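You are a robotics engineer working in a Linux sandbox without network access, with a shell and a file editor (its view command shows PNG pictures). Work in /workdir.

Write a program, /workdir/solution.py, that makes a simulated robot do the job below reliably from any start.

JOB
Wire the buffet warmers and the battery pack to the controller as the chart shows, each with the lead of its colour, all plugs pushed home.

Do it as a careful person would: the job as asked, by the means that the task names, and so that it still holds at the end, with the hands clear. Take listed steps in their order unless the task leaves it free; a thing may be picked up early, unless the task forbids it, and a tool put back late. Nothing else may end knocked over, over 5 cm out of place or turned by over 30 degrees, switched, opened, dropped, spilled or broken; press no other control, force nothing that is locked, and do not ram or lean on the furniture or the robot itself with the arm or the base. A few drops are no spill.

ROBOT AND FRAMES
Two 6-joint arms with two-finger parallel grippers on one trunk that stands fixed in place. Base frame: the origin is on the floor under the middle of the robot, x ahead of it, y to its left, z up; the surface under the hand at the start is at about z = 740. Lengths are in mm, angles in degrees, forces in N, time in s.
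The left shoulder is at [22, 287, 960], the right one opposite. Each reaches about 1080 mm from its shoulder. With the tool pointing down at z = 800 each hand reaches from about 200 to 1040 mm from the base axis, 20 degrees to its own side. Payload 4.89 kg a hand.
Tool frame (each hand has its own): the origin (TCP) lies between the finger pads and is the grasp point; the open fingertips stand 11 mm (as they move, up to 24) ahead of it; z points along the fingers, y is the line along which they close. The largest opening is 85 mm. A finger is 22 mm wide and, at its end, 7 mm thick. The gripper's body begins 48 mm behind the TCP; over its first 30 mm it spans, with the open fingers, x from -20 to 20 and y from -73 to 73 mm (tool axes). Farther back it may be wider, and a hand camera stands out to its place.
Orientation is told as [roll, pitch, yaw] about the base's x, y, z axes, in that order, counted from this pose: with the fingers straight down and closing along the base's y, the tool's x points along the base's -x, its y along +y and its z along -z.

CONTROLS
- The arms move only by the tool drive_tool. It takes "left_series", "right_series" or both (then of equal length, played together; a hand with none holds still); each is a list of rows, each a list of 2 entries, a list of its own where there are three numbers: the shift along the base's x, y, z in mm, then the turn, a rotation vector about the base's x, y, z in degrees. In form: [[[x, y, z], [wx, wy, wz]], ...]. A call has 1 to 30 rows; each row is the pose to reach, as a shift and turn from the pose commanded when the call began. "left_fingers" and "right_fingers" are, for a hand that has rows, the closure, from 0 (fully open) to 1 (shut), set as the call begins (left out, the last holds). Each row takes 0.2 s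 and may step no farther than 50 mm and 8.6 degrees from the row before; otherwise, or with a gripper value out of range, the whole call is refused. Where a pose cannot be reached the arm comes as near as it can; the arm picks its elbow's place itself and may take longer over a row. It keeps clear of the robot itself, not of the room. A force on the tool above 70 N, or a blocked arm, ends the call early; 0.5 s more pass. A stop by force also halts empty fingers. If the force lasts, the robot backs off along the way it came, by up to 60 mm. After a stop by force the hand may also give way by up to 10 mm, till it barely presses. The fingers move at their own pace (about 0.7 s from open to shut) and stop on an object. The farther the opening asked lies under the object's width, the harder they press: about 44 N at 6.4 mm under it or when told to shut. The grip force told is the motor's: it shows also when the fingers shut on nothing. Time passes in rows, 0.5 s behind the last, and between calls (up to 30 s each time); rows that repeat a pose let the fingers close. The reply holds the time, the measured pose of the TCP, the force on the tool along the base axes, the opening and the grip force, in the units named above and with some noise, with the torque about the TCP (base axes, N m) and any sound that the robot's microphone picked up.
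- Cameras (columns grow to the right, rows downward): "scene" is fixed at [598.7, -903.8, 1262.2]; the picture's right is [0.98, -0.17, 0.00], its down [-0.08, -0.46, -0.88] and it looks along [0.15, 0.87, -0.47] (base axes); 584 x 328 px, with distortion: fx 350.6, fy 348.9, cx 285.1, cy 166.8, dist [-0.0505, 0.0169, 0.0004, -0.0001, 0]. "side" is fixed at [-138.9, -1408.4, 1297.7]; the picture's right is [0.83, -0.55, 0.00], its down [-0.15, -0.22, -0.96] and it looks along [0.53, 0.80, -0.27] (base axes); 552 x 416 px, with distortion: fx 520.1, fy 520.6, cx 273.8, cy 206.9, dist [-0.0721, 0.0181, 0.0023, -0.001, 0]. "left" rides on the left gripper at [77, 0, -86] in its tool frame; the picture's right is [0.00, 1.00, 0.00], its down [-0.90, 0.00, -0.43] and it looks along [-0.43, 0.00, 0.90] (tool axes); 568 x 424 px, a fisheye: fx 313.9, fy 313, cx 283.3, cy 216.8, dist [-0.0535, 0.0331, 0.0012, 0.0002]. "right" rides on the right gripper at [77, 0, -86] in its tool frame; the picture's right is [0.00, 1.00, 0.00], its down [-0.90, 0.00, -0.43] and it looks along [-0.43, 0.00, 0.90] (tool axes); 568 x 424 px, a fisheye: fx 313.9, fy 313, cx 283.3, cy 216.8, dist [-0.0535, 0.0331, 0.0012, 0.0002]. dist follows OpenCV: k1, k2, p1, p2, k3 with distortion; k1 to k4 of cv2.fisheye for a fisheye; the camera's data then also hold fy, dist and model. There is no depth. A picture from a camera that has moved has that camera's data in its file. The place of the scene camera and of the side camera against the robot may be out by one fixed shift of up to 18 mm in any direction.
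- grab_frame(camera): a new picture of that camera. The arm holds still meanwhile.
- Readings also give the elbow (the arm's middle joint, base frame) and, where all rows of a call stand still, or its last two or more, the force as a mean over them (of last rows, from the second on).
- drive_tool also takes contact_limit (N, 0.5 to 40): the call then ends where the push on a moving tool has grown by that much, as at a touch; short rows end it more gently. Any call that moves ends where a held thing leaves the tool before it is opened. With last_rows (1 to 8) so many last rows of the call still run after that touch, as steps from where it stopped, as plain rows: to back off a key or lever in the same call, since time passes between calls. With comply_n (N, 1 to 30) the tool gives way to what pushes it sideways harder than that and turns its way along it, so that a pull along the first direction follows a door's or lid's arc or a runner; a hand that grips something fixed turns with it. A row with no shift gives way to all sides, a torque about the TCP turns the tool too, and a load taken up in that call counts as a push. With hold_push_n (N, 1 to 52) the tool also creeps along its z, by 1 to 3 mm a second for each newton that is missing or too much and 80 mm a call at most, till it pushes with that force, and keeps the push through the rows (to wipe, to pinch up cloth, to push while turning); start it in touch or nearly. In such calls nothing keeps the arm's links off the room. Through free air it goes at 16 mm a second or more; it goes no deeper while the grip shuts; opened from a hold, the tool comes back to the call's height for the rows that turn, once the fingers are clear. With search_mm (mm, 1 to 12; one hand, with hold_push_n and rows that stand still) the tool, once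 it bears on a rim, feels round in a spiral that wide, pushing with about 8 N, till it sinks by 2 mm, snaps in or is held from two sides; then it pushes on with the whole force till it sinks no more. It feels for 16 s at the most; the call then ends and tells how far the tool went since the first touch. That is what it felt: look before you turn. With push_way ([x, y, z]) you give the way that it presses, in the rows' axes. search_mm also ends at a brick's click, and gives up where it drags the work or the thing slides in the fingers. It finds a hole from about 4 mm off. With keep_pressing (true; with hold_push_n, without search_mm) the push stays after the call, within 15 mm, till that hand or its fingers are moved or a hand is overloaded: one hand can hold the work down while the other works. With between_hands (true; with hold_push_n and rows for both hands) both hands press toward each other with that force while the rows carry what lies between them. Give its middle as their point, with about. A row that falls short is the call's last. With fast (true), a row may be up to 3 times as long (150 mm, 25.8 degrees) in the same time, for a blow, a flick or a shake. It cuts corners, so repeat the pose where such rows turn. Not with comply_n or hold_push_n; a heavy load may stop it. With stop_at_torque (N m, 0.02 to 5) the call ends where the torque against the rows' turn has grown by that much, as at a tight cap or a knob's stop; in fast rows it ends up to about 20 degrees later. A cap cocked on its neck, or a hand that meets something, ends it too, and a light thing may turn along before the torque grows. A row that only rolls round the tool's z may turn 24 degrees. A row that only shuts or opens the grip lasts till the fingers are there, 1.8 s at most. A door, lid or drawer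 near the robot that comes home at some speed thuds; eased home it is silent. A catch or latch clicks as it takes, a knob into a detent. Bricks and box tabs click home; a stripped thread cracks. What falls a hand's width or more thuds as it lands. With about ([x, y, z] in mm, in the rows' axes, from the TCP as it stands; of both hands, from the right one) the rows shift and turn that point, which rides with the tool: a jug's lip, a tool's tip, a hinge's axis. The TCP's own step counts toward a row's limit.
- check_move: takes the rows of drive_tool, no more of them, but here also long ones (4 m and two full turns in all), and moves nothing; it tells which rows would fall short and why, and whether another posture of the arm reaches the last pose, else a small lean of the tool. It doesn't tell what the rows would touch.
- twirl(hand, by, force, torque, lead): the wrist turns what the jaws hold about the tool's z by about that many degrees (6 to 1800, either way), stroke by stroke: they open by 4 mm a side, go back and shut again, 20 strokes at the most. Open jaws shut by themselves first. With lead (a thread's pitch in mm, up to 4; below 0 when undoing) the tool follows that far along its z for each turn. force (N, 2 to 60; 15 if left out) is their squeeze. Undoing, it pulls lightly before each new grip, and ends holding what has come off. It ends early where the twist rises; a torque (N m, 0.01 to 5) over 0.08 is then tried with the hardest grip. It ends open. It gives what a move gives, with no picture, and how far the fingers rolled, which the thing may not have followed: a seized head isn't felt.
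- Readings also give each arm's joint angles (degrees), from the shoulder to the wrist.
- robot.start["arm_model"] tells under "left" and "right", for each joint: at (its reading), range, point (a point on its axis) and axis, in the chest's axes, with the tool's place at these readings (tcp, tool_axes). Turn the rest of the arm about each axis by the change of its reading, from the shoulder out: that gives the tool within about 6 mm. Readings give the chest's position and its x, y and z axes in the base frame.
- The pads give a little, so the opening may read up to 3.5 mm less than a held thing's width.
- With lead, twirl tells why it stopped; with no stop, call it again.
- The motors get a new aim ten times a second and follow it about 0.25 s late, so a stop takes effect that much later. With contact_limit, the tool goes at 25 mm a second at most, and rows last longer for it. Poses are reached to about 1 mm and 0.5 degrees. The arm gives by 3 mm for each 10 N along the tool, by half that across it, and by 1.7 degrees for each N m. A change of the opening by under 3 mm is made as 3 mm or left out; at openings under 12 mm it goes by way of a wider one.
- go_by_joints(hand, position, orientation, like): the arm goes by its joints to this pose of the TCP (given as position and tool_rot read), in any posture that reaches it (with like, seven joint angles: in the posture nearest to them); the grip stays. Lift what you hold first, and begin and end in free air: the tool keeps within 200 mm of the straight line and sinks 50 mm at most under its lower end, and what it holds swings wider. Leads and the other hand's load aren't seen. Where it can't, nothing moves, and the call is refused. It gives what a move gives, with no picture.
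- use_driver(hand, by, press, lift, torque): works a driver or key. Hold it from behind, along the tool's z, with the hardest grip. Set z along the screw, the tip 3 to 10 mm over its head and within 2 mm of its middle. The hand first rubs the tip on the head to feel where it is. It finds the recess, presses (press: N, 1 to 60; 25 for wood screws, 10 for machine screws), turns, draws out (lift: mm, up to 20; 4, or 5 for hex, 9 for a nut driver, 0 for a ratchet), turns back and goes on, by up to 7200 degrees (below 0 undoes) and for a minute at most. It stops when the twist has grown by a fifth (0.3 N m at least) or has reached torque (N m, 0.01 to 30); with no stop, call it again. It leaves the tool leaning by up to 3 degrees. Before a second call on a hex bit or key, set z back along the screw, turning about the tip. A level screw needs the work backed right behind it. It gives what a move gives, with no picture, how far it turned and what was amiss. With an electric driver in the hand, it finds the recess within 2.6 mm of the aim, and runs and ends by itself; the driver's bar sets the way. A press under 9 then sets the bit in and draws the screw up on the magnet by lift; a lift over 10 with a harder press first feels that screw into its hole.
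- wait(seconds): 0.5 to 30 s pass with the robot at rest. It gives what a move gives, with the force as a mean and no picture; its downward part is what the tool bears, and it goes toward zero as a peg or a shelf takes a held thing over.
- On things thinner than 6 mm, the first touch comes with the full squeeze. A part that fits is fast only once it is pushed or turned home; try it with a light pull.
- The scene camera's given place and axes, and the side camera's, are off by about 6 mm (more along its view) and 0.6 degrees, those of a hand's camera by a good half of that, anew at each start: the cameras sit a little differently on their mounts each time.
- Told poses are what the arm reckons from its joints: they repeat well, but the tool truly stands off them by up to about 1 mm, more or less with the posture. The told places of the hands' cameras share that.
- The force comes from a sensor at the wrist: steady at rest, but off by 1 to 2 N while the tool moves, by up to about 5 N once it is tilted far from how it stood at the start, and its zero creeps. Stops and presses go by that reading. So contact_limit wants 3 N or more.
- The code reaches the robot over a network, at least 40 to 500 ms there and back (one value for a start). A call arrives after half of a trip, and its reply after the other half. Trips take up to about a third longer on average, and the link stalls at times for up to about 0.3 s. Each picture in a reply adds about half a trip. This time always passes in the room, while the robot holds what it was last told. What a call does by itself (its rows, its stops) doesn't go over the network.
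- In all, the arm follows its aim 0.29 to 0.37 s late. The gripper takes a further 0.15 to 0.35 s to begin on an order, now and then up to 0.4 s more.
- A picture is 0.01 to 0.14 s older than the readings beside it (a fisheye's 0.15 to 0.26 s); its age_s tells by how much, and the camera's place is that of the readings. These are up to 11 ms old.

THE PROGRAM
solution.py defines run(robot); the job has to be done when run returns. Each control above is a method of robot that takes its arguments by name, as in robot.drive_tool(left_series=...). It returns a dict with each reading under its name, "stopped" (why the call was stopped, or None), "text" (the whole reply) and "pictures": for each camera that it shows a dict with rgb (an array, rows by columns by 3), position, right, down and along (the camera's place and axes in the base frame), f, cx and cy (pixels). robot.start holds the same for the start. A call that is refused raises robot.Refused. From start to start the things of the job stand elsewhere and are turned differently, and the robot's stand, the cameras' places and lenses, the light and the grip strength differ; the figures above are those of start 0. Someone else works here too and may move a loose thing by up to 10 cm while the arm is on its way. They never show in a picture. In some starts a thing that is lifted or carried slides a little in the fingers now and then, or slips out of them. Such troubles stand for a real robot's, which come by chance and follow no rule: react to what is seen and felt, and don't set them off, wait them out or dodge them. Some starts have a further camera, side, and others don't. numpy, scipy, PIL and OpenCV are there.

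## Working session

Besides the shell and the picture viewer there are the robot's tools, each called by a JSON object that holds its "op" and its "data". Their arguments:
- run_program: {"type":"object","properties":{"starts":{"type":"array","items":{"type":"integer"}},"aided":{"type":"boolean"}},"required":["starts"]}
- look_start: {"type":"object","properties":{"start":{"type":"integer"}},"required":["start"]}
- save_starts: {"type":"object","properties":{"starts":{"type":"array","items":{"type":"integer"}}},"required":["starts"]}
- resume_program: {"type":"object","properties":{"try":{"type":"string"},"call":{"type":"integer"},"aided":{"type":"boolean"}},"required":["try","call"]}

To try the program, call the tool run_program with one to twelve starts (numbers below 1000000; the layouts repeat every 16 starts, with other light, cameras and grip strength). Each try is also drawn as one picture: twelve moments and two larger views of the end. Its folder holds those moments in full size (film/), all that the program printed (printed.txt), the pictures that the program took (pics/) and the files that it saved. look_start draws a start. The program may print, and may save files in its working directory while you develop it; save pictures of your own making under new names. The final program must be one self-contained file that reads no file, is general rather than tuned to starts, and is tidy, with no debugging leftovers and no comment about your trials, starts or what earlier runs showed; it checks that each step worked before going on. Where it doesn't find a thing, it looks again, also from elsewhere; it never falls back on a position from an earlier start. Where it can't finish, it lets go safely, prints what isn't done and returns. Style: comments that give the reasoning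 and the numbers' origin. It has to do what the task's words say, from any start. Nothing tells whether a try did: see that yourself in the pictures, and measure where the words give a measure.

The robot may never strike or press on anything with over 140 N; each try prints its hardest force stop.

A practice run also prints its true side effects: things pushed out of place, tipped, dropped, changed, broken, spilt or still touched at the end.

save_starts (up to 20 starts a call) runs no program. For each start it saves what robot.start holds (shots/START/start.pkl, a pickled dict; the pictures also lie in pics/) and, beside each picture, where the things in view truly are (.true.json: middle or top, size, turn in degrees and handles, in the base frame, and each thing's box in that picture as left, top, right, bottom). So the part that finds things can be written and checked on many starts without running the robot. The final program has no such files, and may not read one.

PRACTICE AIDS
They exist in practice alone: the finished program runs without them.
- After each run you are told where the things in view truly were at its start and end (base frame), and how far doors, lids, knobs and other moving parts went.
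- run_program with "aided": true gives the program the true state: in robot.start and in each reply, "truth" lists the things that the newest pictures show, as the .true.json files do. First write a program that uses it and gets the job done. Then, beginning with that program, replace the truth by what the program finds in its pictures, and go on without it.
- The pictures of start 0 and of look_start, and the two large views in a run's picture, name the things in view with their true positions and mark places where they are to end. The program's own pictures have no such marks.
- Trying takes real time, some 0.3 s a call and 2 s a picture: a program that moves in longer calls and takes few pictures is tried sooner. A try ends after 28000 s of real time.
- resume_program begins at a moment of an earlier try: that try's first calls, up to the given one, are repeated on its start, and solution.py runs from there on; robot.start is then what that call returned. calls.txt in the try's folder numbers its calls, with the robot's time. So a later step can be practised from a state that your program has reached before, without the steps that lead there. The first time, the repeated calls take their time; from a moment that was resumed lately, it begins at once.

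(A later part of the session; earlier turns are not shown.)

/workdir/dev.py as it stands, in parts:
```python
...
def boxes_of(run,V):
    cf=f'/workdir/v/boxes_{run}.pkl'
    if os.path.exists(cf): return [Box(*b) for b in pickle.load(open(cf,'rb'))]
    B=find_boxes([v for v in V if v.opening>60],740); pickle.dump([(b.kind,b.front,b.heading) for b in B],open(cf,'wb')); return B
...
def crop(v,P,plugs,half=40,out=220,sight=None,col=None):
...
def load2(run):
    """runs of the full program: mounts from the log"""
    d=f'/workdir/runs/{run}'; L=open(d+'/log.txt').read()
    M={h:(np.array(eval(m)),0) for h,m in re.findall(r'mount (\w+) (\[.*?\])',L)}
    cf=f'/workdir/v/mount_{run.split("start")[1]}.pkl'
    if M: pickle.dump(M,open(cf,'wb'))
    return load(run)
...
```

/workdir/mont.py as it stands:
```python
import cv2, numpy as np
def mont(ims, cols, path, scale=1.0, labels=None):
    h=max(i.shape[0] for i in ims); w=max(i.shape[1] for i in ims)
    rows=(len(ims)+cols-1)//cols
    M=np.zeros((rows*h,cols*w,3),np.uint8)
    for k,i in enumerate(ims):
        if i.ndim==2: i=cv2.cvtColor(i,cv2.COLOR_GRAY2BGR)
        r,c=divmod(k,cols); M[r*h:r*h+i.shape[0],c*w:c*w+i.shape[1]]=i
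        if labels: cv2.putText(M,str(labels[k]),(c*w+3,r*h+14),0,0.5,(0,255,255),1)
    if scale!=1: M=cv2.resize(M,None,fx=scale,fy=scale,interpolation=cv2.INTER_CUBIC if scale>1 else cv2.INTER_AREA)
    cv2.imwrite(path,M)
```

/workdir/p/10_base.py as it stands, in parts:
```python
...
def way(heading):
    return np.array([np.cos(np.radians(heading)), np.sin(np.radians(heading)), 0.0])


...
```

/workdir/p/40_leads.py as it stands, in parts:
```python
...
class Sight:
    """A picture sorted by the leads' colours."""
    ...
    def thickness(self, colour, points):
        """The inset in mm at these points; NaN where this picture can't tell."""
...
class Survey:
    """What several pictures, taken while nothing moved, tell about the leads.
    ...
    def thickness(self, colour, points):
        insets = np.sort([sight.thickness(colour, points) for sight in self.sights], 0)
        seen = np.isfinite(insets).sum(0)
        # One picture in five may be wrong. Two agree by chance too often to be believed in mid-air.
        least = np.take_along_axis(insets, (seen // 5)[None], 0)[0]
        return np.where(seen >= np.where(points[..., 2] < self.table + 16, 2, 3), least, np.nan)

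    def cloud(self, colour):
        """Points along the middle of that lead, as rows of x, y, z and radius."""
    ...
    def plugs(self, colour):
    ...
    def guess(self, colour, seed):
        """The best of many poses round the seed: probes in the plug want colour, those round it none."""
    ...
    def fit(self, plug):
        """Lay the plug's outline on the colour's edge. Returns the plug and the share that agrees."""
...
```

```bash
cd /workdir && cat p/20_colour.py p/30_sockets.py p/40_leads.py
```

```text
# ---------------------------------------------------------------- colours

COLOURS = ("red", "yellow", "green", "blue", "white")
NOTHING = -1                # the label of a pixel that shows no lead


def swell(mask, pixels):
    return cv2.dilate(np.uint8(mask), np.ones((2 * pixels + 1,) * 2, np.uint8)) > 0


def holding(weak, strong):
    """The patches of `weak` that hold a few pixels of `strong`."""
    patches, count = ndimage.label(weak, np.ones((3, 3)))
    return (np.bincount(patches[weak & strong], minlength=count + 1) >= 4)[patches]


def colour_labels(rgb, plug_pixels):
    """For each pixel the index of the lead colour that it shows.

    In the table's browns, as in any grey, green is 0.37 of red plus 0.63 of blue, but
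    for the camera's cast. As a share of the brightness, red leads lie 0.25 under that,
    yellow ones 0.25 and green ones 0.5 over it; half of this falls on their edges.
    White is told from a gleam on the wood by being no wider than a plug.
    """
    smooth = cv2.GaussianBlur(rgb.astype(np.float32), (0, 0), 0.6)
    r, g, b = cv2.split(smooth)
    bright = smooth.max(2) + 6.0
    vivid = 1.0 - smooth.min(2) / (bright - 5.0)
    excess = (g - 0.37 * r - 0.63 * b) / bright
    excess -= np.median(excess[r >= np.median(r)])
    around = cv2.morphologyEx(b, cv2.MORPH_OPEN, np.ones((int(1.6 * plug_pixels) | 1,) * 2, np.uint8))
    blue = holding((b - r) / bright > 0.10, (b - r) / bright > 0.30) & (b > g)
    green = holding((g > r) & (g > b) & (excess > 0.17), (excess > 0.28) & (g > 1.2 * r))
    red = holding((excess < -0.13) & (r > 1.3 * b) & (bright > 35), (excess < -0.19) & (bright > 55))
    # A blurred edge between green and brown looks yellow, between blue and brown grey.
    yellow = (excess > 0.10) & (r > 0.93 * g) & (bright > 40) & ~swell(green, 2)
    yellow = holding(yellow, (excess > 0.15) & (vivid > 0.6))
    white = (vivid < 0.40) & (b > 1.45 * around + 14) & ~swell(blue, 1)
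    white = holding(white & ~(yellow | red | green), (vivid < 0.33) & (b > 1.7 * around + 20))
    return np.select([red, yellow, green, blue, white], range(5), NOTHING).astype(np.int8)


# ---------------------------------------------------------------- sockets and boxes
# Sizes of the appliances in mm, measured in rectified pictures of them.

SOCKET_HEIGHT = 42.0
RING_RADIUS, HOLE_RADIUS = 9.0, 3.0
PORT_PITCH = 45.0
BOX_DEPTH = 120.0
BOX_FRONT = {"controller": (240.0, 88.0), "warmer": (115.0, 82.0), "battery": (72.0, 102.0)}


class Box:
    """An appliance: `front` is its middle socket, `heading` the way that plugs go in."""

    def __init__(self, kind, front, heading):
        self.kind, self.front, self.heading = kind, np.array(front, float), heading

    def socket(self, offset=0.0):
        return self.front + offset * way(self.heading + 90)

    def limits(self, margin=0.0):
        width, height = BOX_FRONT[self.kind]
        return np.array([(-margin, BOX_DEPTH + margin), (-width / 2 - margin, width / 2 + margin),
                         (-SOCKET_HEIGHT, height - SOCKET_HEIGHT + margin)])

    def block(self, margin=0.0):
        return corners(*self.limits(margin)) @ frame(self.heading).T + self.front

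    def distance(self, points):
        local, (low, high) = (points - self.front) @ frame(self.heading), self.limits().T
        return np.linalg.norm(local - np.clip(local, low, high), axis=-1)

    def hides(self, eye, points):
        start, span = (eye - self.front) @ frame(self.heading), (points - eye) @ frame(self.heading)
        crossings = (self.limits(1.0) - start[:, None]) / (span[..., None] + 1e-9)
        return np.maximum(crossings.min(-1).max(-1), 0) < np.minimum(crossings.max(-1).min(-1), 1)


def face_grid(centre, heading, across, upward):
    """Points of a box's front round `centre`: columns to the right, rows as given."""
    a, u = np.meshgrid(across, upward)
    return np.asarray(centre)[..., None, None, :] + a[..., None] * way(heading - 90) + u[..., None] * UP


def grey(view):
    return cv2.cvtColor(view.rgb, cv2.COLOR_RGB2GRAY).astype(np.float32)


def rings_in(view, level, near=None, within=np.inf, heading=0.0):
    """Empty sockets in one picture, best first, as (likeness, pixel, on a light box).

    Each dark dot is put at the sockets' height and its surroundings are read in rings
    on an upright face: a socket is a dark hole in an even, light ring, with a darker
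    front (controller, battery) or a yet lighter one (warmer) round that.
    """
    image = grey(view)
    log = np.log(image + 20)
    dots = np.max([cv2.GaussianBlur(log, (0, 0), 2 * s) - cv2.GaussianBlur(log, (0, 0), s) for s in (1.3, 2.2, 3.6)], 0)
    rows, columns = np.nonzero((dots == cv2.dilate(dots, np.ones((7, 7)))) & (dots > 0.07) & ~view.hand_mask())
    pixels = np.c_[columns, rows].astype(float)
    points = view.on_level(pixels, level)
    kept = view.scale(points) > 0.6
    if near is not None:
        kept &= np.linalg.norm(points - near, axis=1) < within
    steps = np.arange(-12.0, 12.1, 0.5)
    across, upward = np.meshgrid(steps, steps)
    radius = np.hypot(across, upward)
    found = []
    for point in points[kept]:
        for _ in range(4):      # centre on the hole
            patch = view.sample(image, face_grid(point, heading, steps, steps))
            ring = patch[(radius > 5.2) & (radius < 7.2)]
            hole = patch[radius < 1.6].mean()
            weight = np.clip((hole + np.percentile(ring, 20)) / 2 - patch, 0, None) * (radius < 4.5) + 1e-9
            point = face_grid(point, heading, np.average(across, weights=weight), np.average(upward, weights=weight))[0, 0]
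        front = np.median(patch[(radius > 10.8) & (radius < 12)])
        low, middle = np.percentile(ring, (3, 50))
        if middle - hole < 25 or low - hole < 0.3 * (middle - hole):
            continue
        model = np.select([radius < HOLE_RADIUS, radius < RING_RADIUS], [hole, middle], front).astype(np.float32)
        model = cv2.GaussianBlur(model, (0, 0), 2.0 / view.scale(point))
        likeness = np.corrcoef(model[radius < 12], patch[radius < 12])[0, 1]
        inner = np.corrcoef(model[radius < 8], patch[radius < 8])[0, 1]
        if (likeness + inner) / 2 > 0.55 and all(np.linalg.norm(view.project(point) - f[1]) > 3 for f in found):
            found.append(((likeness + inner) / 2, view.project(point), front > 0.8 * middle))
    return sorted(found, key=lambda f: -f[0])


def meet(views, pixels):
    """The point where the rays of these pixels cross, strays left out; None if they don't."""
    lines = [(view.place, view.rays(pixel)) for view, pixel in zip(views, pixels)]
    while len(lines) > 1:
        across = [np.eye(3) - np.outer(ray, ray) for _, ray in lines]
        point = np.linalg.lstsq(sum(across), sum(a @ eye for a, (eye, _) in zip(across, lines)), rcond=None)[0]
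        misses = [np.linalg.norm(a @ (point - eye)) for a, (eye, _) in zip(across, lines)]
        if max(misses) < 2.5:
            return point
        del lines[np.argmax(misses)]
    return None


def face_heading(views, box):
    """The heading at which the print and the edges of the box's front run level."""
    width, height = BOX_FRONT[box.kind]
    across, upward = np.arange(6 - width / 2, width / 2 - 6), np.arange(-SOCKET_HEIGHT - 3, height - SOCKET_HEIGHT - 4, 0.5)
    headings = np.arange(-40.0, 40.1, 1.0)
    scores = np.zeros(len(headings))
    for view in views:
        image = cv2.GaussianBlur(np.log(grey(view) + 20), (0, 0), 0.7)
        image[swell(view.hand_mask(), 3)] = np.nan
        for k, heading in enumerate(headings):
            patch = view.sample(image, face_grid(box.front, heading, across, upward), np.nan)
            rise = np.tanh(np.nan_to_num(patch[2:] - patch[:-2]) / 0.15)
            scores[k] += (rise.mean(1) ** 2).sum()
    k = int(np.clip(np.argmax(scores), 1, len(scores) - 2))
    before, best, after = scores[k - 1:k + 2]
    return headings[k] + np.clip((before - after) / (2 * (before - 2 * best + after) - 1e-12), -1, 1)


def empty_sockets(views, table):
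    """The rings that show in at least two of the pictures, as (point, on a light box)."""
    level = table + SOCKET_HEIGHT
    sightings = [(view, pixel, light, view.on_level(pixel, level))
                 for view in views for likeness, pixel, light in rings_in(view, level) if likeness > 0.7]
    sockets = []
    while sightings:
        groups = [[s for s in sightings if np.linalg.norm(s[3] - seed[3]) < 14] for seed in sightings]
        group = max(groups, key=len)
        sightings = [s for s in sightings if all(s is not member for member in group)]
        if len({id(s[0]) for s in group}) > 1:
            point = meet([s[0] for s in group], [s[1] for s in group])
            if point is not None and abs(point[2] - level) < 8:
                sockets.append((point, np.mean([s[2] for s in group]) >= 0.5))
    return sockets


def find_boxes(views, table):
    """The appliances from left to right, found by their sockets while all are empty."""
    sockets = empty_sockets(views, table)
    dark = sorted((p for p, light in sockets if not light), key=lambda p: p[1])
    boxes = [Box("warmer", p, 0.0) for p, light in sockets if light]
    boxes += [Box("battery", p, 0.0) for p in dark if sum(np.linalg.norm(p - q) < 1.3 * PORT_PITCH for q in dark) == 1]
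    for box in boxes:
        box.heading = face_heading([v for v in views if v.scale(box.front) > 0.7], box)
    for k in range(len(dark) - 4):
        row = np.array(dark[k:k + 5])
        if np.all(abs(np.linalg.norm(np.diff(row, axis=0), axis=1) - PORT_PITCH) < 5):
            boxes.append(Box("controller", row.mean(0), heading_of(row[4] - row[0]) - 90))
    return sorted(boxes, key=lambda b: -b.front[1])


# ---------------------------------------------------------------- leads and plugs
# A plug is a square body with a pin ahead and a sleeve behind, where the cable leaves.
# Sizes in mm from the middle of the body, measured in close pictures and by the jaws.

PLUG_HALF_LENGTH, PLUG_HALF_WIDTH = 15.0, 7.0
PIN_TIP, SLEEVE_END = 26.0, 27.0
CABLE_RADIUS = 2.5
LEAD_LENGTHS = {"red": 510.0, "yellow": 580.0, "green": 400.0, "blue": 500.0, "white": 590.0}   # plug to plug
EDGE_RADIUS = 3.0
SLEEVE = np.array([(-16.0, 4.6), (-19.0, 4.1), (-22.0, 3.6), (-25.0, 3.0)])      # rows of x and radius
PIN = np.array([(17.0, 2.75), (20.0, 2.75), (24.0, 2.75)])
PLUG_CORE = corners((-1, 1), (-1, 1), (-1, 1)) * (np.array([PLUG_HALF_LENGTH, PLUG_HALF_WIDTH, PLUG_HALF_WIDTH]) - EDGE_RADIUS)


class Plug:
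    def __init__(self, colour, centre, heading, pitch=0.0, roll=0.0):
        self.colour, self.centre = colour, np.array(centre, float)
        self.heading, self.pitch, self.roll = wrapped(heading), pitch, roll

    def at(self, points):
        """From the plug's own frame (x toward the pin) to the base frame."""
        return np.asarray(points, float) @ frame(self.heading, self.pitch, self.roll).T + self.centre

    def local(self, points):
        return (points - self.centre) @ frame(self.heading, self.pitch)

    def distance(self, points, behind=PLUG_HALF_LENGTH, ahead=PLUG_HALF_LENGTH):
        """From the plug's axis."""
        local = self.local(points)
        return np.linalg.norm(local - np.clip(local, (-behind, 0, 0), (ahead, 0, 0)), axis=-1)


class Sight:
    """A picture sorted by the leads' colours."""

    def __init__(self, view, boxes, table):
        self.view, self.boxes, self.maps = view, boxes, {}
        self.plug_pixels = 20.0 * view.focal[0] / max(view.place[2] - table, 120.0)
        self.labels = colour_labels(view.rgb, self.plug_pixels)
        self.gleam = (view.rgb[..., 0] > 240) & (view.rgb[..., 2] > 130)
        self.hand = swell(view.hand_mask(), 2)
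        self.labels[self.hand] = NOTHING
        # White can't be told from the white warmers or the white print on the other boxes.
        self.on_boxes = view.outline([box.block(2.5) for box in boxes])
        self.labels[self.on_boxes & (self.labels == COLOURS.index("white"))] = NOTHING

    def unseen(self, colour):
        return self.hand | self.on_boxes if colour == "white" else self.hand

    def others(self, colour):
        """The other leads. Small patches are left out: they are pins and gleams."""
        if ("others", colour) not in self.maps:
            patches, _ = ndimage.label(~np.isin(self.labels, (NOTHING, COLOURS.index(colour))), np.ones((3, 3)))
            self.maps["others", colour] = (patches > 0) & (np.bincount(patches.ravel()) > 0.25 * self.plug_pixels ** 2)[patches]
        return self.maps["others", colour]

    def inset(self, colour):
        """How many pixels inside a patch of that colour each pixel lies; negative outside."""
        if colour not in self.maps:
            own = self.labels == COLOURS.index(colour)
            # A crossing cable or a gleam must not cut a plug in two.
            bridged = cv2.morphologyEx(np.uint8(own), cv2.MORPH_CLOSE, cv2.getStructuringElement(cv2.MORPH_ELLIPSE, (15, 15)))
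            own |= (bridged > 0) & swell(self.others(colour), 2)
            own |= swell(own, 3) & self.gleam & (colour != "white")
            gaps, _ = ndimage.label(~own)
            own |= (np.bincount(gaps.ravel()) < 60)[gaps]
            inside, outside = (cv2.distanceTransform(np.uint8(m), cv2.DIST_L2, cv2.DIST_MASK_PRECISE) for m in (own, ~own))
            self.maps[colour] = cv2.GaussianBlur(np.where(own, inside - 0.5, 0.5 - outside), (0, 0), 0.6)
        return self.maps[colour]

    def thickness(self, colour, points):
        """The inset in mm at these points; NaN where this picture can't tell."""
        pixels = self.view.project(points)
        scale = self.view.scale(points)
        inset = read_pixels(self.inset(colour), pixels, np.nan) / scale
        inset[scale < 0.62] = np.nan        # a cable under 3 pixels wide loses its colour
        inset[read_pixels(self.unseen(colour).view(np.uint8), pixels) > 0] = np.nan
        doubtful = (read_pixels(self.on_boxes.view(np.uint8), pixels) > 0) & (inset < 0)
        covered = np.any([box.hides(self.view.place, points[doubtful]) for box in self.boxes], 0)
        inset[doubtful] = np.where(covered, np.nan, inset[doubtful])
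        return inset

    def outline(self, plug):
        """Points of the body and the sleeve (in the plug's frame) that should lie on the colour's edge."""
        view, eye = self.view, (self.view.place - plug.centre) @ frame(plug.heading, plug.pitch, plug.roll)
        core = PLUG_CORE[cv2.convexHull(np.float32(view.project(plug.at(PLUG_CORE))), returnPoints=False)[:, 0]]
        sides = np.roll(core, -1, 0) - core
        outward = unit(np.cross(sides, eye - core))
        outward *= np.sign((outward * core).sum(1))[:, None]
        body = [core + EDGE_RADIUS * unit(outward * share + np.roll(outward, 1, 0) * (1 - share)) for share in (0, 0.5, 1)]
        body = np.vstack(body + [core + EDGE_RADIUS * outward + share * sides for share in (0.2, 0.4, 0.6, 0.8)])
        pixels = view.project(plug.at(body))
        ends = np.vstack([SLEEVE, PIN])
        apart = np.linalg.norm(pixels[:, None] - view.project(plug.at(ends[:, :1] * (1, 0, 0))), axis=2)
        body = body[np.all(apart > (ends[:, 1] + 1.2) * view.scale(plug.centre), 1)]
        sleeve = np.vstack([SLEEVE[1:, :1] * (1, 0, 0) + side * SLEEVE[1:, 1:] * unit(np.cross(eye, (1, 0, 0))) for side in (1, -1)])
        hull = cv2.convexHull(np.float32(pixels))
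        sleeve = sleeve[[cv2.pointPolygonTest(hull, tuple(p), True) < -2 for p in view.project(plug.at(sleeve))]]
        points = np.vstack([body, sleeve])
        return points[view.sample(swell(self.unseen(plug.colour), 1).view(np.uint8), plug.at(points), 1.0) == 0]

    def misses(self, plug, outline, widening):
        """By how many mm the colour reaches beyond the outline."""
        return (self.view.sample(self.inset(plug.colour), plug.at(outline)) - widening) / self.view.scale(plug.centre)


def links(cloud, within):
    """Graph of the distances between neighbouring points."""
    tree = cKDTree(cloud[:, :3])
    return tree.sparse_distance_matrix(tree, within, output_type="coo_matrix")


def tempered(misses, gate):
    """Misses far beyond the gate count for little more than those at it (Cauchy's loss)."""
    return np.sign(misses) * gate * np.sqrt(np.log1p((misses / gate) ** 2))


def descend(faults, state, steps, rounds=4):
    """Damped Gauss-Newton, with differences wide enough to span a picture's grain."""
    now = faults(state)
    for _ in range(rounds):
        slopes = np.array([faults(state + step) - faults(state - step) for step in np.diag(steps)]).T / 2
        change = -np.linalg.solve(slopes.T @ slopes + 0.01 * np.eye(len(state)), slopes.T @ now) * steps
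        trials = [(trial, faults(trial)) for trial in (state + change, state + change / 3)]
        state, now = min([(state, now)] + trials, key=lambda trial: trial[1] @ trial[1])
    return state, now


class Survey:
    """What several pictures, taken while nothing moved, tell about the leads.

    A point lies in a lead if it falls on that colour in each picture that shows it.
    The least of its insets is the radius of the ball that fits there: 2.5 mm in a
    cable, 7 mm in a plug.
    """

    def __init__(self, sights, table):
        self.sights, self.table = sights, table
        self.clouds, self.found = {}, {}

    def thickness(self, colour, points):
        insets = np.sort([sight.thickness(colour, points) for sight in self.sights], 0)
        seen = np.isfinite(insets).sum(0)
        # One picture in five may be wrong. Two agree by chance too often to be believed in mid-air.
        least = np.take_along_axis(insets, (seen // 5)[None], 0)[0]
        return np.where(seen >= np.where(points[..., 2] < self.table + 16, 2, 3), least, np.nan)

    def cloud(self, colour):
        """Points along the middle of that lead, as rows of x, y, z and radius."""
        if colour not in self.clouds:
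            heights, found = np.arange(CABLE_RADIUS, 125.0, 2.0), [np.zeros((0, 4))]
            for sight in self.sights:
                inset = sight.inset(colour)
                ridge = np.argwhere((inset > 0) & (inset > cv2.dilate(inset, np.ones((3, 3))) - 0.3))[:, ::-1]
                ridge = ridge[np.unique(ridge // 4, axis=0, return_index=True)[1]].astype(float)
                if len(ridge):
                    points = sight.view.on_level(ridge[:, None], self.table + heights[:, None])
                    radii = np.nan_to_num(self.thickness(colour, points), nan=-9.0)
                    best = np.arange(len(ridge)), np.argmax(radii - 0.6 * np.tanh(heights / 30), 1)   # in doubt, low
                    found.append(np.c_[points[best], radii[best]][radii[best] > 0.3])
            found = np.vstack(found)
            found = found[np.argsort(-found[:, 3])]
            found = found[found[:, 0] < max(box.front[0] for box in self.sights[0].boxes) + BOX_DEPTH - 15]
            found = found[np.sort(np.unique(found[:, :3] // 3, axis=0, return_index=True)[1])]
            pieces = connected_components(links(found, 8.0))[1]
            self.clouds[colour] = found[np.bincount(pieces)[pieces] > 11]      # crumbs are pins and tinted shadows
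        return self.clouds[colour]

    def plugs(self, colour):
        if colour not in self.found:
            cloud, fits = self.cloud(colour), []
            seeds = cloud[cloud[:, 3] > 5.0, :3]
            for _ in range(6):
                if not len(seeds):
                    break
                plug, agreement = self.fit(self.guess(colour, seeds[0]))
                if agreement > 0.6 and all(other.distance(plug.centre) > 10 for _, other in fits):
                    fits.append((agreement, plug))
                    seeds = seeds[np.r_[True, plug.distance(seeds[1:], SLEEVE_END) > 9]]
                seeds = seeds[np.linalg.norm(seeds - seeds[0], axis=1) > 10]
            for agreement, plug in fits: plug.agreement = agreement  # note
            self.found[colour] = [plug for _, plug in sorted(fits, key=lambda f: -f[0])[:2]]
        return self.found[colour]

    def clutter(self):
        return np.vstack([self.cloud(colour) for colour in COLOURS])

    def runs(self, colour, start):
        """For each point of the cloud its distance along the lead from `start`; infinite past a gap."""
        cloud = self.cloud(colour)
        return dijkstra(links(cloud, 24.0), indices=np.argmin(np.linalg.norm(cloud[:, :3] - start, axis=1)))

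    def lies_on(self, upper, lower):
        """By how many mm the one lead's underside is the higher round the places where the two cross."""
        clouds = self.cloud(upper), self.cloud(lower)
        crossings = clouds[0][np.any(np.linalg.norm(clouds[0][:, None, :2] - clouds[1][:, :2], axis=2) < 10, 1), :2]
        if not len(crossings):
            return 0.0
        near = [cloud[cKDTree(crossings).query(cloud[:, :2])[0] < 22] for cloud in clouds]
        return float(np.subtract(*[np.median(points[:, 2] - np.maximum(points[:, 3] - 1, CABLE_RADIUS)) for points in near]))

    def guess(self, colour, seed):
        """The best of many poses round the seed: probes in the plug want colour, those round it none."""
        inner = np.array([(x, 0, 0, r) for x, r in ((12, 3), (9, 5.5), (5, 6), (0, 6), (-5, 6), (-9, 6), (-13, 4),
                                                    (-19, 2.5), (-23, 2), (-27, 1), (-31, 0.5), (-35, 0))])
        outer = np.array([(x, side * y, 0, r) for side in (1, -1)
                          for x, y, r in ((30, 0, -2), (19, 7, -1), (11, 11, -1), (0, 11, -1), (-11, 11, -1), (-21, 8, -1))])
        low = seed - 54.0
        field = self.thickness(colour, low + 3.0 * np.moveaxis(np.indices((37, 37, 37)), 0, -1))
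        centres = seed + corners(np.arange(-12, 13, 2), np.arange(-12, 13, 2), (-4, -2, 0, 2, 4))
        centres = np.vstack([seed, centres[self.thickness(colour, centres) > 5.0]])
        turns = corners(np.arange(0, 360, 12), (0, -20, 20, -45, -70))
        probes = np.array([np.vstack([inner, outer])[:, :3] @ frame(*turn).T for turn in turns])
        cells = (centres[:, None, None] + probes - low) / 3.0
        radii = ndimage.map_coordinates(field, np.moveaxis(cells, -1, 0), order=1, cval=np.nan)
        faults = np.concatenate([inner[:, 3] - radii[..., :len(inner)], radii[..., len(inner):] - outer[:, 3]], -1)
        sunk = self.table + PLUG_HALF_WIDTH + 12 * abs(np.sin(np.radians(turns[:, 1]))) - centres[:, 2:]
        cost = np.nan_to_num(np.clip(faults, 0, 3), nan=1.0).sum(-1) + abs(turns[:, 1]) / 20 + np.clip(sunk - 1, 0, None)
        centre, turn = np.unravel_index(np.argmin(cost), cost.shape)
        return Plug(colour, centres[centre], *turns[turn])

    def fit(self, plug):
        """Lay the plug's outline on the colour's edge. Returns the plug and the share that agrees."""
        state = np.r_[plug.centre, plug.heading, plug.pitch, plug.roll, 0.0]
        nearest_first = sorted(self.sights, key=lambda sight: -sight.view.scale(plug.centre))
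        for gate in (4.0, 2.0, 1.0, 0.7):
            outlines = ((sight, sight.outline(plug)) for sight in nearest_first)
            outlines = list(itertools.islice(((sight, points) for sight, points in outlines if len(points) > 10), 5))
            if len(outlines) < 2:
                return plug, 0.0

            def faults(values):
                *centre, heading, pitch, roll, widening = values
                trial = Plug(plug.colour, centre, heading, pitch, roll)
                misses = np.concatenate([sight.misses(trial, points, widening) for sight, points in outlines])
                # Plugs never lie in the table and mostly flat on it; blur widens them by under a pixel.
                gap = trial.at(PLUG_CORE)[:, 2].min() - EDGE_RADIUS - self.table
                return np.r_[tempered(misses, gate), 3 * min(gap + 1, 0), tempered(gap, 1.0) / 2, pitch / 6, roll / 20, widening]

            state, left = descend(faults, state, (0.3, 0.3, 0.3, 1.0, 1.0, 2.0, 0.3))
            plug = Plug(plug.colour, state[:3], *state[3:6])
        self.last = left[:-5], state[6]  # note
        return plug, np.mean(abs(left[:-5]) < tempered(1.0, gate)) * (abs(state[6]) < 2.5)
```

```bash
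cd /workdir && cat dev.py cl.py tr.py show.py ins.py; ls runs | tail -8; ls e
```

```text
import glob,pickle,cv2,numpy as np,os,sys,time
from mont import mont
np.set_printoptions(suppress=True,precision=1,linewidth=200)
def note(*a): pass
for _f in sorted(glob.glob('/workdir/p/[0-9]*.py')): exec(compile(open(_f).read(),_f,'exec'))
def load(run):
    """all hand views of a run, calibrated; each has .hand .truth .call .k"""
    d=f'/workdir/runs/{run}'
    calls=pickle.load(open(d+'/calls.pkl','rb'))
    fs=[f for f in sorted(glob.glob(d+'/pics/*.png'),key=lambda f:int(f.split('/')[-1].split('_')[0])) if '/000_' not in f]
    class R: start=calls[0][2]
    rig=Rig(R); V=[]
    for ci,(name,kw,L) in enumerate(calls):
        if name=='grab_frame':
            h=kw['camera']; p=dict(L['pictures'][h]); p['rgb']=cv2.imread(fs[len(V)])[...,::-1]
            if h not in HANDS: V.append(None); continue
            v=rig.view(h,p); v.hand=h; v.truth=L.get('truth'); v.call=ci; v.k=len(V); V.append(v)
        elif 'left_position' in L: rig.reading=L
    cf=f'/workdir/v/mount_{run.split("start")[1]}.pkl'
    if os.path.exists(cf): M=pickle.load(open(cf,'rb'))
    else:
        M={h:find_mount([v for v in V[:14] if v.hand==h]) for h in HANDS}; pickle.dump(M,open(cf,'wb')); print(run,M)
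    V=[v and v.corrected(M[v.hand][0]) for v in V]
    rig.mounts={h:M[h][0] for h in HANDS}
    return V,calls,rig
def up(im): return cv2.rotate(np.ascontiguousarray(im[...,::-1]),cv2.ROTATE_180)
SURV=[f'008_start{s}' for s in (2,5,6,9,13,14,19,28)]
PAL=np.array([(255,0,0),(255,255,0),(0,255,0),(0,80,255),(255,255,255),(90,0,90),(0,0,0)],np.uint8)
def labim(v,lab): 
    im=(v.rgb*0.35).astype(np.uint8); im[lab>=0]=PAL[lab[lab>=0]]; im[lab==-2]//=2; return im
def true_boxes(start):
    T={}
    for d in glob.glob('/workdir/runs/00[3489]_start*'):
        if int(d.split('start')[1])%16!=start%16: continue
        Ls=[c[2] for c in pickle.load(open(d+'/calls.pkl','rb'))] if os.path.exists(d+'/calls.pkl') else pickle.load(open(d+'/log.pkl','rb'))
        for L in Ls:
            for t in L.get('truth',[]):
                if 'plug' not in t['name'] and 'lead' not in t['name']: T.setdefault(t['name'],(np.array(t['centre'])[:2]-60*way(t['yaw']+90)[:2],t['yaw']+90))
    return T
LOC=['010_start13']+[f'011_start{s}' for s in (2,5,14,19,22,24,27,31)]
def boxes_of(run,V):
    cf=f'/workdir/v/boxes_{run}.pkl'
    if os.path.exists(cf): return [Box(*b) for b in pickle.load(open(cf,'rb'))]
    B=find_boxes([v for v in V if v.opening>60],740); pickle.dump([(b.kind,b.front,b.heading) for b in B],open(cf,'wb')); return B
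def draw_plug(im,v,p,S=1,col=(255,0,255)):
    h=cv2.convexHull(np.float32(v.project(p.at(PLUG_BODY))))
    cv2.polylines(im,[np.int32(((h+.5)*S-.5)*16)],True,col,1,cv2.LINE_AA,4)
    a,b=(v.project(p.at([(16,0,0),(26,0,0)]))+.5)*S-.5
    cv2.line(im,tuple(np.int32(a*16)),tuple(np.int32(b*16)),col,1,cv2.LINE_AA,4)
def crop(v,P,plugs,half=40,out=220,sight=None,col=None):
    c=np.round(v.project(P)).astype(int); r=int(half*v.scale(P)); S=6
    im=cv2.resize(np.ascontiguousarray(v.rgb[...,::-1]),None,fx=S,fy=S,interpolation=cv2.INTER_CUBIC)
    if sight is not None:
        m=cv2.resize(sight.inset(col),None,fx=S,fy=S,interpolation=cv2.INTER_LINEAR)>0
        cv2.drawContours(im,cv2.findContours(np.uint8(m),cv2.RETR_LIST,cv2.CHAIN_APPROX_NONE)[0],-1,(255,255,0),2)
    for p in plugs:
        h=cv2.convexHull(np.float32(v.project(p.at(PLUG_BODY)))); cv2.polylines(im,[np.int32((h+.5)*S-.5)],True,(255,0,255),2)
        a,b=np.int32((v.project(p.at([(16,0,0),(26,0,0)]))+.5)*S-.5); cv2.line(im,tuple(a),tuple(b),(255,0,255),2)
    im=cv2.copyMakeBorder(im,*(r*S+600,)*4,cv2.BORDER_CONSTANT); c=np.clip(c,-90,(650,510))
    return cv2.rotate(cv2.resize(im[c[1]*S+600:(c[1]+2*r)*S+600,c[0]*S+600:(c[0]+2*r)*S+600],(out,out),interpolation=cv2.INTER_AREA),cv2.ROTATE_180)

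def _body():
    g=unit(np.random.RandomState(0).randn(150,3)); return (PLUG_CORE[:,None]+EDGE_RADIUS*g).reshape(-1,3)
PLUG_BODY=_body()
import re
def load2(run):
    """runs of the full program: mounts from the log"""
    d=f'/workdir/runs/{run}'; L=open(d+'/log.txt').read()
    M={h:(np.array(eval(m)),0) for h,m in re.findall(r'mount (\w+) (\[.*?\])',L)}
    cf=f'/workdir/v/mount_{run.split("start")[1]}.pkl'
    if M: pickle.dump(M,open(cf,'wb'))
    return load(run)
def ortho(views,z=743,x0=540,x1=1060,cell=1.0):
    X,Y=np.meshgrid(np.arange(x1,x0,-cell),np.arange(720,-720,-cell),indexing='ij'); P=np.dstack([X,Y,0*X+z]); best=np.zeros(X.shape); im=np.zeros(X.shape+(3,),np.uint8)
    for v in views:
        px=v.project(P); q=v.scale(P)**2*(v.place[2]-z)*(read_pixels(np.uint8(swell(v.hand_mask(),3)),px,1.0)==0); m=q>best; best[m]=q[m]
        im[m]=np.dstack([read_pixels(c,px[m]) for c in cv2.split(v.rgb)])[0][:,::-1]
    return im
def job_of(calls,B,filled=()):
    class R: start=calls[0][2]
    J=Wiring(R); J.boxes=B; J.edge=max(b.front[0] for b in B)-TABLE_DEPTH
    for port, (colour, k) in enumerate((("blue", 1), ("red", 0), ("yellow", 4), ("green", 3), ("white", 5))):
        J.sockets += [Socket(colour, B[2], (2 - port) * PORT_PITCH), Socket(colour, B[k])]
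    return J
import sys,pickle,numpy as np
c=pickle.load(open(f'runs/{sys.argv[1]}/calls.pkl','rb'))
for k in eval(sys.argv[2]):
    n,kw,L=c[k]
    if n!='drive_tool': print(k,n,kw); continue
    h='left' if 'left_series' in kw else 'right'
    print(k,h[0],len(kw[h+'_series']),np.round(kw[h+'_series'][-1][0],1).tolist(),kw.get('contact_limit') and round(float(kw['contact_limit']),1),'->',L[h+'_position'],L[h+'_tool_rot'][1:],'F',L[h+'_contact_force'],'w',L[h+'_gripper_width'],'t',L['t'],*[l[:200] for l in L['text'].split('\n') if not l.startswith(('left_','right_','t:','chest','left joints','right joints'))])
import sys,pickle,numpy as np
c=pickle.load(open(f'runs/{sys.argv[1]}/calls.pkl','rb'))
for k in eval(sys.argv[2]):
    L=c[k][2]; h='left' if 'left_series' in c[k][1] else 'right'
    if h+'_position' not in L: continue
    t=min([t for t in L.get('truth',[]) if t['name']==sys.argv[3]+' plug'],key=lambda t:np.linalg.norm(np.array(t['centre'])-L[h+'_position']),default=None)
    if t: print(k,t['centre'],t.get('tilt'),t.get('foot_top_z'),'| tool',L[h+'_position'],L[h+'_tool_rot'][1],L[h+'_contact_force'],L[h+'_wrist_torque'])
import sys,glob,cv2
from mont import mont
run=sys.argv[1]; fs=[f for f in sorted(glob.glob(f'runs/{run}/pics/*.png'),key=lambda f:int(f.split('/')[-1].split('_')[0])) if '/000_' not in f]
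idx=eval(sys.argv[2]); sc=float(sys.argv[3]) if len(sys.argv)>3 else 0.75; cols=int(sys.argv[4]) if len(sys.argv)>4 else 4
idx=[i for i in idx if i<len(fs)]; print(len(fs))
ims=[cv2.rotate(cv2.imread(fs[i]),cv2.ROTATE_180) if 'left' in fs[i] or 'right' in fs[i] else cv2.imread(fs[i]) for i in idx]
mont(ims,cols,'v/a.png',sc,idx)
import sys,pickle,re,numpy as np
from scipy.spatial.transform import Rotation as R
np.set_printoptions(suppress=True,precision=1,linewidth=200)
for run in sys.argv[1:]:
    c=pickle.load(open(f'runs/{run}/calls.pkl','rb')); L=open(f'runs/{run}/log.txt').read().splitlines(); print(run)
    for l in L:
        m=re.match(r'\[c(\d+) p(\d+)\] (\w+) (.*)',l)
        if not m: continue
        k=int(m[1])
        if m[3]=='PLAN': col=m[4].split()[0]; hand=m[4].split()[5]
        if m[3]=='refit': fit=np.array(eval(m[4])); k0=k
        if m[3]=='PUSHED':
            def tp(k):
                X=c[k][2]; P=[np.array(t['centre']) for t in X.get('truth',[]) if t['name']==col+' plug']; p=np.array(X[hand+'_position'])
                if not P: return np.full(3,np.nan),np.full(3,np.nan)
                q=min(P,key=lambda q:np.linalg.norm(q-p)); A=R.from_euler('xyz',X[hand+'_tool_rot'],degrees=True).as_matrix()@np.diag([-1,1,-1]); return q,(q-p)@A
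            kg=next(j for j in range(k0,k) if c[j][1].get(hand+'_fingers')==1.0)
            kp=max(j for j in range(k0,k) if c[j][0]=='grab_frame')+2
            print(k,col[:3],hand[0],m[4].split()[4][:4],*[w[0] for w in m[4].split()[5:7]],'fit z,p,r',fit[[2,4,5]],'true z',tp(k0-1)[0][2],tp(kg)[0][2],'inhand',tp(kg)[1],tp(kp)[1],'pre z',tp(kp)[0][2],'lean',-c[kp][2][hand+'_tool_rot'][1],m[4].split(maxsplit=7)[7])
print([t for t in c[kp][2]['truth'] if 'plug' in t['name']][0])
011_start31
011_start5
012_start0
013_start0
014_start0
015_start0
015_start19
015_start2
1.py
2.py
head.py
held_plug.py
job_v1.py
model.py
```

```bash
cd /workdir && grep -v -e '  \. ' -e refit -e seen -e ring -e mount -e boxes runs/015_*0/log.txt | cut -c1-220
```

```text
[c24 p15] board [1138.8, -5.7, 936.3] 14.0 [52.5, 52.9, 52.7, 51.7, 55.5]
[c24 p15] chart (4, 3, 2, 1, 0) (4, 3, 2, 1, 0) (4, 3, 2, 1, 0) [0.0, 0.0, 0.0]
[c27 p16] board [1138.8, -5.7, 936.3] 14.0 [52.5, 52.9, 52.7, 51.7, 55.5]
[c27 p16] board [1146.6, 3.7, 936.3] 8.0 [95.3, 91.1, 93.5, 92.6, 87.9]
[c27 p16] chart (1, 2, 3, 0, 4) (1, 2, 3, 0, 4) (1, 0, 3, 2, 4) [31.1, 28.7, 62.7]
[c33 p19] find red [713.2, -301.8, 746.3] [712.5, -301.9, 747.4, 75.4, -1.3, 1.6, 100.0] [672.2, -291.7, 747.1, 75.6, -1.0, 3.7, 100.0]
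[c33 p19] PLAN red plug in the controller right 0.0 [711.1, -307.4, 766.3, 75.4, 13.7] 26.0 15.0 0.0 True [700.0, 279.5, 108.4]
[c50 p22] PUSHED red plug in the controller False True [0.5, 0.5, 0.5] [-16.9, -1.3, 1.2]
[c61 p25] find red [700.0, 279.5, 746.6] [704.7, 301.0, 748.7, 89.0, -1.8, -8.3, 89.9]
[c61 p25] PLAN red plug in the warmer left 0.0 [704.6, 295.9, 766.3, 89.0, 13.2] 26.0 15.0 0.0 True None
[c73 p27] PUSHED red plug in the warmer False True [3.2, -0.3, -1.3] [-14.3, -4.2, -2.0]
[c93 p36] find blue [745.5, 188.3, 747.7] [706.3, 174.5, 747.1, -73.6, -0.9, -3.9, 92.0]
[c93 p36] PLAN blue plug in the controller left 2.0 [705.5, 177.2, 766.3, -73.6, 14.1] 26.0 15.0 0.0 True [745.0, 384.5, 97.4]
[c105 p37] SETBACK blue the hand was held up on its way
[c112 p40] find white [809.2, -139.2, 747.0] [809.1, -139.1, 748.2, 60.8, 0.6, -4.9, 99.0] [772.4, -119.0, 748.2, 60.4, 0.1, -2.5, 97.0]
[c112 p40] PLAN white plug in the controller right 1.7 [804.0, -148.1, 766.9, 60.8, 26.6] 26.0 26.0 0.0 True [730.0, -530.5, -97.6]
[c128 p43] PUSHED white plug in the controller False True [0.5, -0.2, 0.4] [-15.1, -2.9, 1.3]
[c138 p46] find white [730.0, -530.5, 746.6]
[c154 p55] find white [710.2, -607.7, 748.3] [710.2, -607.9, 748.3, -133.9, -1.6, 9.7, 89.7]
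[c154 p55] PLAN white plug in the battery right 0.0 [713.8, -604.1, 766.3, -133.9, 13.4] 26.0 15.0 0.0 True None
[c166 p57] PUSHED white plug in the battery False True [2.9, 0.1, 0.1] [-15.9, -2.9, 0.9]
[c186 p66] find green [699.7, 30.2, 748.3] [740.2, 41.2, 747.0, 104.2, 1.2, 0.8, 100.0] [699.4, 30.8, 746.9, 104.5, 1.2, -2.3, 99.0]
[c186 p66] PLAN green plug in the controller right 0.0 [701.1, 24.3, 766.5, 104.5, 16.2] 26.0 15.0 0.0 True [745.0, -289.2, -100.4]
[c204 p69] PUSHED green plug in the controller False True [1.5, 0.5, 0.0] [-21.3, -2.3, 1.7]
[c214 p72] find green [745.0, -289.2, 746.6]
[c230 p81] find green [748.2, -281.4, 746.5] [748.2, -281.2, 746.4, -62.8, 0.2, -2.4, 100.0]
[c230 p81] PLAN green plug in the warmer right 0.0 [745.3, -275.5, 766.4, -62.8, 15.2] 26.0 15.0 0.0 True None
[c242 p83] PUSHED green plug in the warmer False True [1.3, 0.4, 0.1] [-19.2, -1.4, 2.8]
[c262 p92] find blue [745.7, 188.3, 747.4] [745.9, 188.5, 747.4, -61.7, 0.3, -7.3, 99.0] [707.0, 172.2, 747.4, -65.1, -0.6, -8.9, 99.0]
[c262 p92] PLAN blue plug in the controller left 0.3 [743.0, 194.0, 766.5, -61.7, 15.3] 26.0 15.0 0.0 True [745.0, 385.8, 97.6]
[c280 p95] PUSHED blue plug in the controller False True [2.2, 0.3, 0.2] [-10.9, 0.1, 2.3]
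[c290 p98] find blue [745.0, 385.8, 746.6]
[c306 p107] find blue [811.4, 285.3, 756.1] [811.4, 285.3, 755.9, -160.4, 30.7, 8.4, 75.4]
[c306 p107] PLAN blue plug in the warmer left 4.3 [766.6, 266.9, 789.4, 31.9, 0.0] 18.0 0.0 46.0 False None
[c316 p107] SETBACK blue the hand was held up on its way
[c332 p116] find blue [824.5, 280.1, 750.1] [813.3, 279.2, 756.6, 18.6, -31.9, 39.3, 86.5]
[c332 p116] PLAN blue plug in the warmer left 2.7 [814.1, 279.5, 773.1, 18.6, -5.9] 20.0 26.0 0.0 True None
[c343 p118] PUSHED blue plug in the warmer False False [-8.6, -0.5, -2.7] [0.8, -1.1, -3.1]
[c350 p119] PUSHED blue plug in the warmer True True [5.7, -1.8, 0.2] [-3.5, -0.9, 1.3]
[c370 p128] find yellow [804.5, -50.0, 747.0] [846.3, -46.7, 747.8, -85.8, 0.2, 1.3, 88.2] [803.3, -48.6, 750.6, -89.7, 7.3, 2.1, 74.2]
[c370 p128] PLAN yellow plug in the warmer right 0.0 [803.3, -40.4, 767.9, -89.7, 22.3] 26.0 15.0 0.0 True [700.0, 10.8, 97.2]
[c387 p131] PUSHED yellow plug in the warmer False True [1.9, 0.6, 0.7] [-17.7, 1.8, 2.5]
[c397 p134] find yellow [700.0, 10.8, 746.6] [693.6, 21.3, 747.8, 61.9, 1.7, 0.8, 100.0]
[c397 p134] PLAN yellow plug in the controller right 0.0 [690.4, 15.4, 766.6, 61.9, 16.7] 26.0 15.0 0.0 True None
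[c409 p136] PUSHED yellow plug in the controller False True [0.7, 0.6, 0.4] [-22.7, -1.8, 1.8]
[c424 p142] END {'snap': 10, 'pop': 0} []
[c424 p142] real 2096.4 cpu 55.6
```

```bash
cd /workdir && python3 cl.py 015_start0 "range(94,106)"; python3 cl.py 015_start0 "range(307,317)"; python3 show.py 015_start0 "[69,70,71,95,96,97]" 0.75 3
```

```text
94 l 10 [-52.4, 77.5, 0.1] None -> [705.5, 177.2, 889.8] [-14.0, -73.9] F [0.7, -0.7, -0.1] w 26.0 t 203.3
95 l 7 [-0.0, -0.0, -78.5] None -> [705.8, 177.0, 811.1] [-13.9, -73.4] F [1.1, -0.2, 0.3] w 26.0 t 205.4
96 grab_frame {'camera': 'left'}
97 l 13 [-0.2, 0.2, -44.8] 7.0 -> [705.6, 177.2, 766.3] [-14.1, -74.0] F [0.8, -0.4, 1.0] w 26.0 t 209.0
98 l 6 [0.0, 0.0, 0.0] None -> [705.6, 177.2, 766.3] [-14.1, -74.0] F [0.8, -0.4, 0.8] w 14.0 t 211.6
99 l 7 [0.0, 0.0, 123.3] 5.0 -> [705.5, 177.5, 889.7] [-14.3, -73.9] F [1.3, -0.1, -1.1] w 14.0 t 217.2
100 l 15 [130.5, -15.2, 399.9] 7.0 -> [720.8, 175.7, 932.3] [-16.0, -67.9] F [3.3, 0.5, -3.2] w 14.0 t 220.1 stopped in row 2 (left hand): the force on the tool changed by as much as was asked; the commanded pose now lies on the row's line, as far along as the tool got
101 l 3 [-15.2, 1.5, -42.7] None -> [704.7, 177.6, 890.5] [-13.9, -73.9] F [0.8, -0.7, 0.0] w 14.0 t 221.5
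102 l 12 [0.9, -0.4, -118.2] 7.0 -> [705.1, 177.3, 772.1] [-14.0, -73.9] F [0.7, -0.6, -0.2] w 14.0 t 227.0
103 l 6 [0.0, 0.0, 0.0] None -> [705.0, 177.3, 772.1] [-14.0, -73.9] F [1.0, -0.6, 0.0] w 25.6 t 229.3
104 l 3 [-2.5, 8.1, 34.0] None -> [702.5, 185.4, 805.7] [-14.1, -73.9] F [1.1, -0.6, -0.1] w 25.6 t 230.6
105 l 3 [0.0, 0.0, 83.9] None -> [702.8, 185.2, 890.3] [-14.3, -73.7] F [0.6, -0.3, -0.3] w 25.6 t 232.0
307 l 7 [-48.9, 70.6, -0.0] None -> [766.3, 266.9, 889.9] [0.1, 31.7] F [1.0, -0.9, -0.4] w 18.0 t 652.1
308 l 6 [0.3, 0.0, -55.5] None -> [766.6, 266.8, 833.9] [-0.2, 31.7] F [0.4, -0.9, -0.2] w 18.0 t 654.1
309 l 13 [0.0, 0.1, -44.5] 7.0 -> [766.6, 266.8, 790.0] [0.1, 32.2] F [0.2, -0.8, -0.1] w 18.0 t 657.5
310 l 6 [0.0, 0.0, 0.0] None -> [766.6, 266.8, 790.0] [0.1, 32.2] F [0.5, -0.4, 0.0] w 3.2 t 660.0
311 l 5 [0.0, 0.0, 99.6] 5.0 -> [767.6, 267.8, 819.8] [0.0, 32.2] F [3.3, 1.4, -2.2] w 3.2 t 662.2 stopped in row 2 (left hand): the force on the tool changed by as much as was asked; the commanded pose now lies on the row's line, as far along as the tool got
312 l 1 [-1.0, -1.0, 0.0] None -> [767.4, 266.9, 818.9] [0.0, 32.2] F [4.0, 2.6, -2.6] w 3.2 t 663.2
313 l 3 [-0.8, -0.1, -22.9] 7.0 -> [765.4, 265.6, 797.1] [0.3, 32.2] F [0.4, -0.8, -0.1] w 2.8 t 664.8
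314 l 6 [0.0, 0.0, 0.0] None -> [765.4, 265.6, 797.0] [0.3, 32.2] F [0.5, -1.0, -0.2] w 26.0 t 667.4
315 l 3 [0.2, -0.0, 35.0] None -> [765.2, 265.6, 832.4] [0.3, 32.2] F [0.6, -0.9, -0.5] w 26.0 t 668.8
316 l 2 [0.0, 0.0, 57.2] None -> [764.9, 265.6, 889.2] [0.0, 32.2] F [0.3, -1.2, -1.0] w 26.0 t 669.9
142
```

View /workdir/v/a.png

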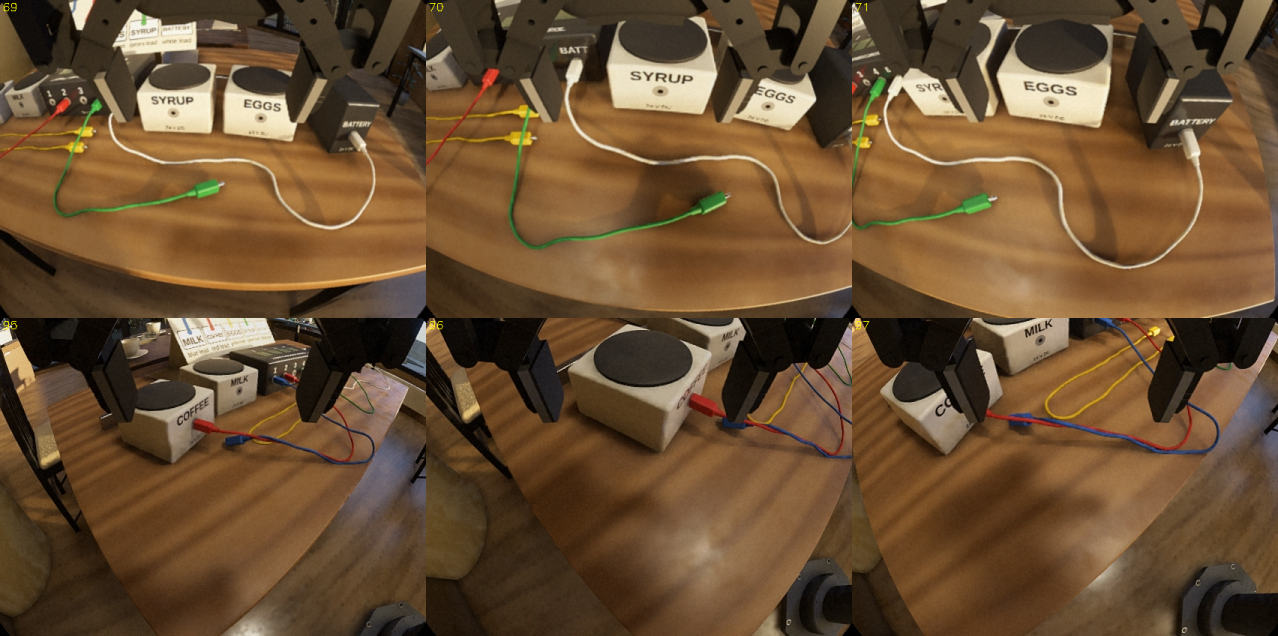

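```bash
cd /workdir && cat > t20.py <<'E'
from dev import *
V,calls,rig=load2('015_start0')
B=boxes_of('015_start0',V[:14])
S=Survey([Sight(v,B,739.6) for v in V[69:72]],739.6)
c=S.cloud('green'); print(len(c)); print(c[:12])
seeds=c[c[:,3]>5,:3]; print(seeds)
for s in seeds[:6]:
    g=S.guess('green',s); p,a=S.fit(g); print(g.centre,g.heading,g.pitch,'->',p.centre,p.heading,p.pitch,p.roll,a,S.last[1])
print([(p.centre,p.heading,p.agreement) for p in S.plugs('green')])
E
python3 t20.py
```

```text
175
[[ 740.4 -265.5  746.1    4. ]
 [ 738.3 -264.4  748.1    3.3]
 [ 738.6 -262.4  746.1    3.3]
 [ 737.7 -260.8  746.1    2.8]
 [ 736.8 -260.9  748.1    2.7]
 [ 722.2 -221.   742.1    2.1]
 [ 722.3 -222.   742.1    2.1]
 [ 719.9 -213.7  742.1    2.1]
 [ 720.2 -215.6  742.1    2. ]
 [ 806.9  -62.7  766.1    2. ]
 [ 736.9 -258.   746.1    2. ]
 [ 717.6 -206.2  742.1    1.9]]
[]
[]
```

```bash
cd /workdir && cat > t20.py <<'E'
from dev import *
V,calls,rig=load2('015_start0')
B=boxes_of('015_start0',V[:14])
S=Survey([Sight(v,B,739.6) for v in V[69:72]],739.6)
P=np.array([748.2,-281.2,746.4])
ims=[crop(s.view,P,[],sight=s,col='green',out=300) for s in S.sights]
mont(ims,3,'v/a.png',1.0)
for k in range(-25,20,3):
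    q=(P+k*way(-62.8))[None]; print(k,[s.thickness('green',q) for s in S.sights],S.thickness('green',q))
E
python3 t20.py
```

```text
-25 [array([2.1]), array([2.4]), array([2.4])] [2.1]
-22 [array([3.3]), array([3.3]), array([3.1])] [3.1]
-19 [array([3.7]), array([4.]), array([3.7])] [3.7]
-16 [array([4.3]), array([4.6]), array([4.4])] [4.3]
-13 [array([5.3]), array([5.8]), array([5.6])] [5.3]
-10 [array([6.9]), array([7.1]), array([7.3])] [6.9]
-7 [array([8.3]), array([7.3]), array([8.1])] [7.3]
-4 [array([8.2]), array([7.3]), array([8.1])] [7.3]
-1 [array([8.3]), array([7.3]), array([8.2])] [7.3]
2 [array([8.4]), array([7.2]), array([8.2])] [7.2]
5 [array([8.4]), array([7.1]), array([8.])] [7.1]
8 [array([7.8]), array([7.1]), array([6.3])] [6.3]
11 [array([5.1]), array([5.5]), array([3.4])] [3.4]
14 [array([2.2]), array([3.]), array([0.6])] [0.6]
17 [array([-0.5]), array([0.6]), array([-2.])] [-2.]
```

View /workdir/v/a.png

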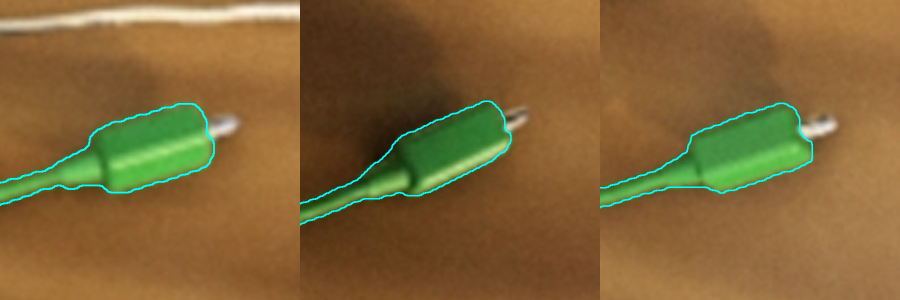

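```bash
cd /workdir && python3 show.py 015_start0 "[33,34,35,36,104,105,106,113,114]" 0.8 3
```

```text
142
```

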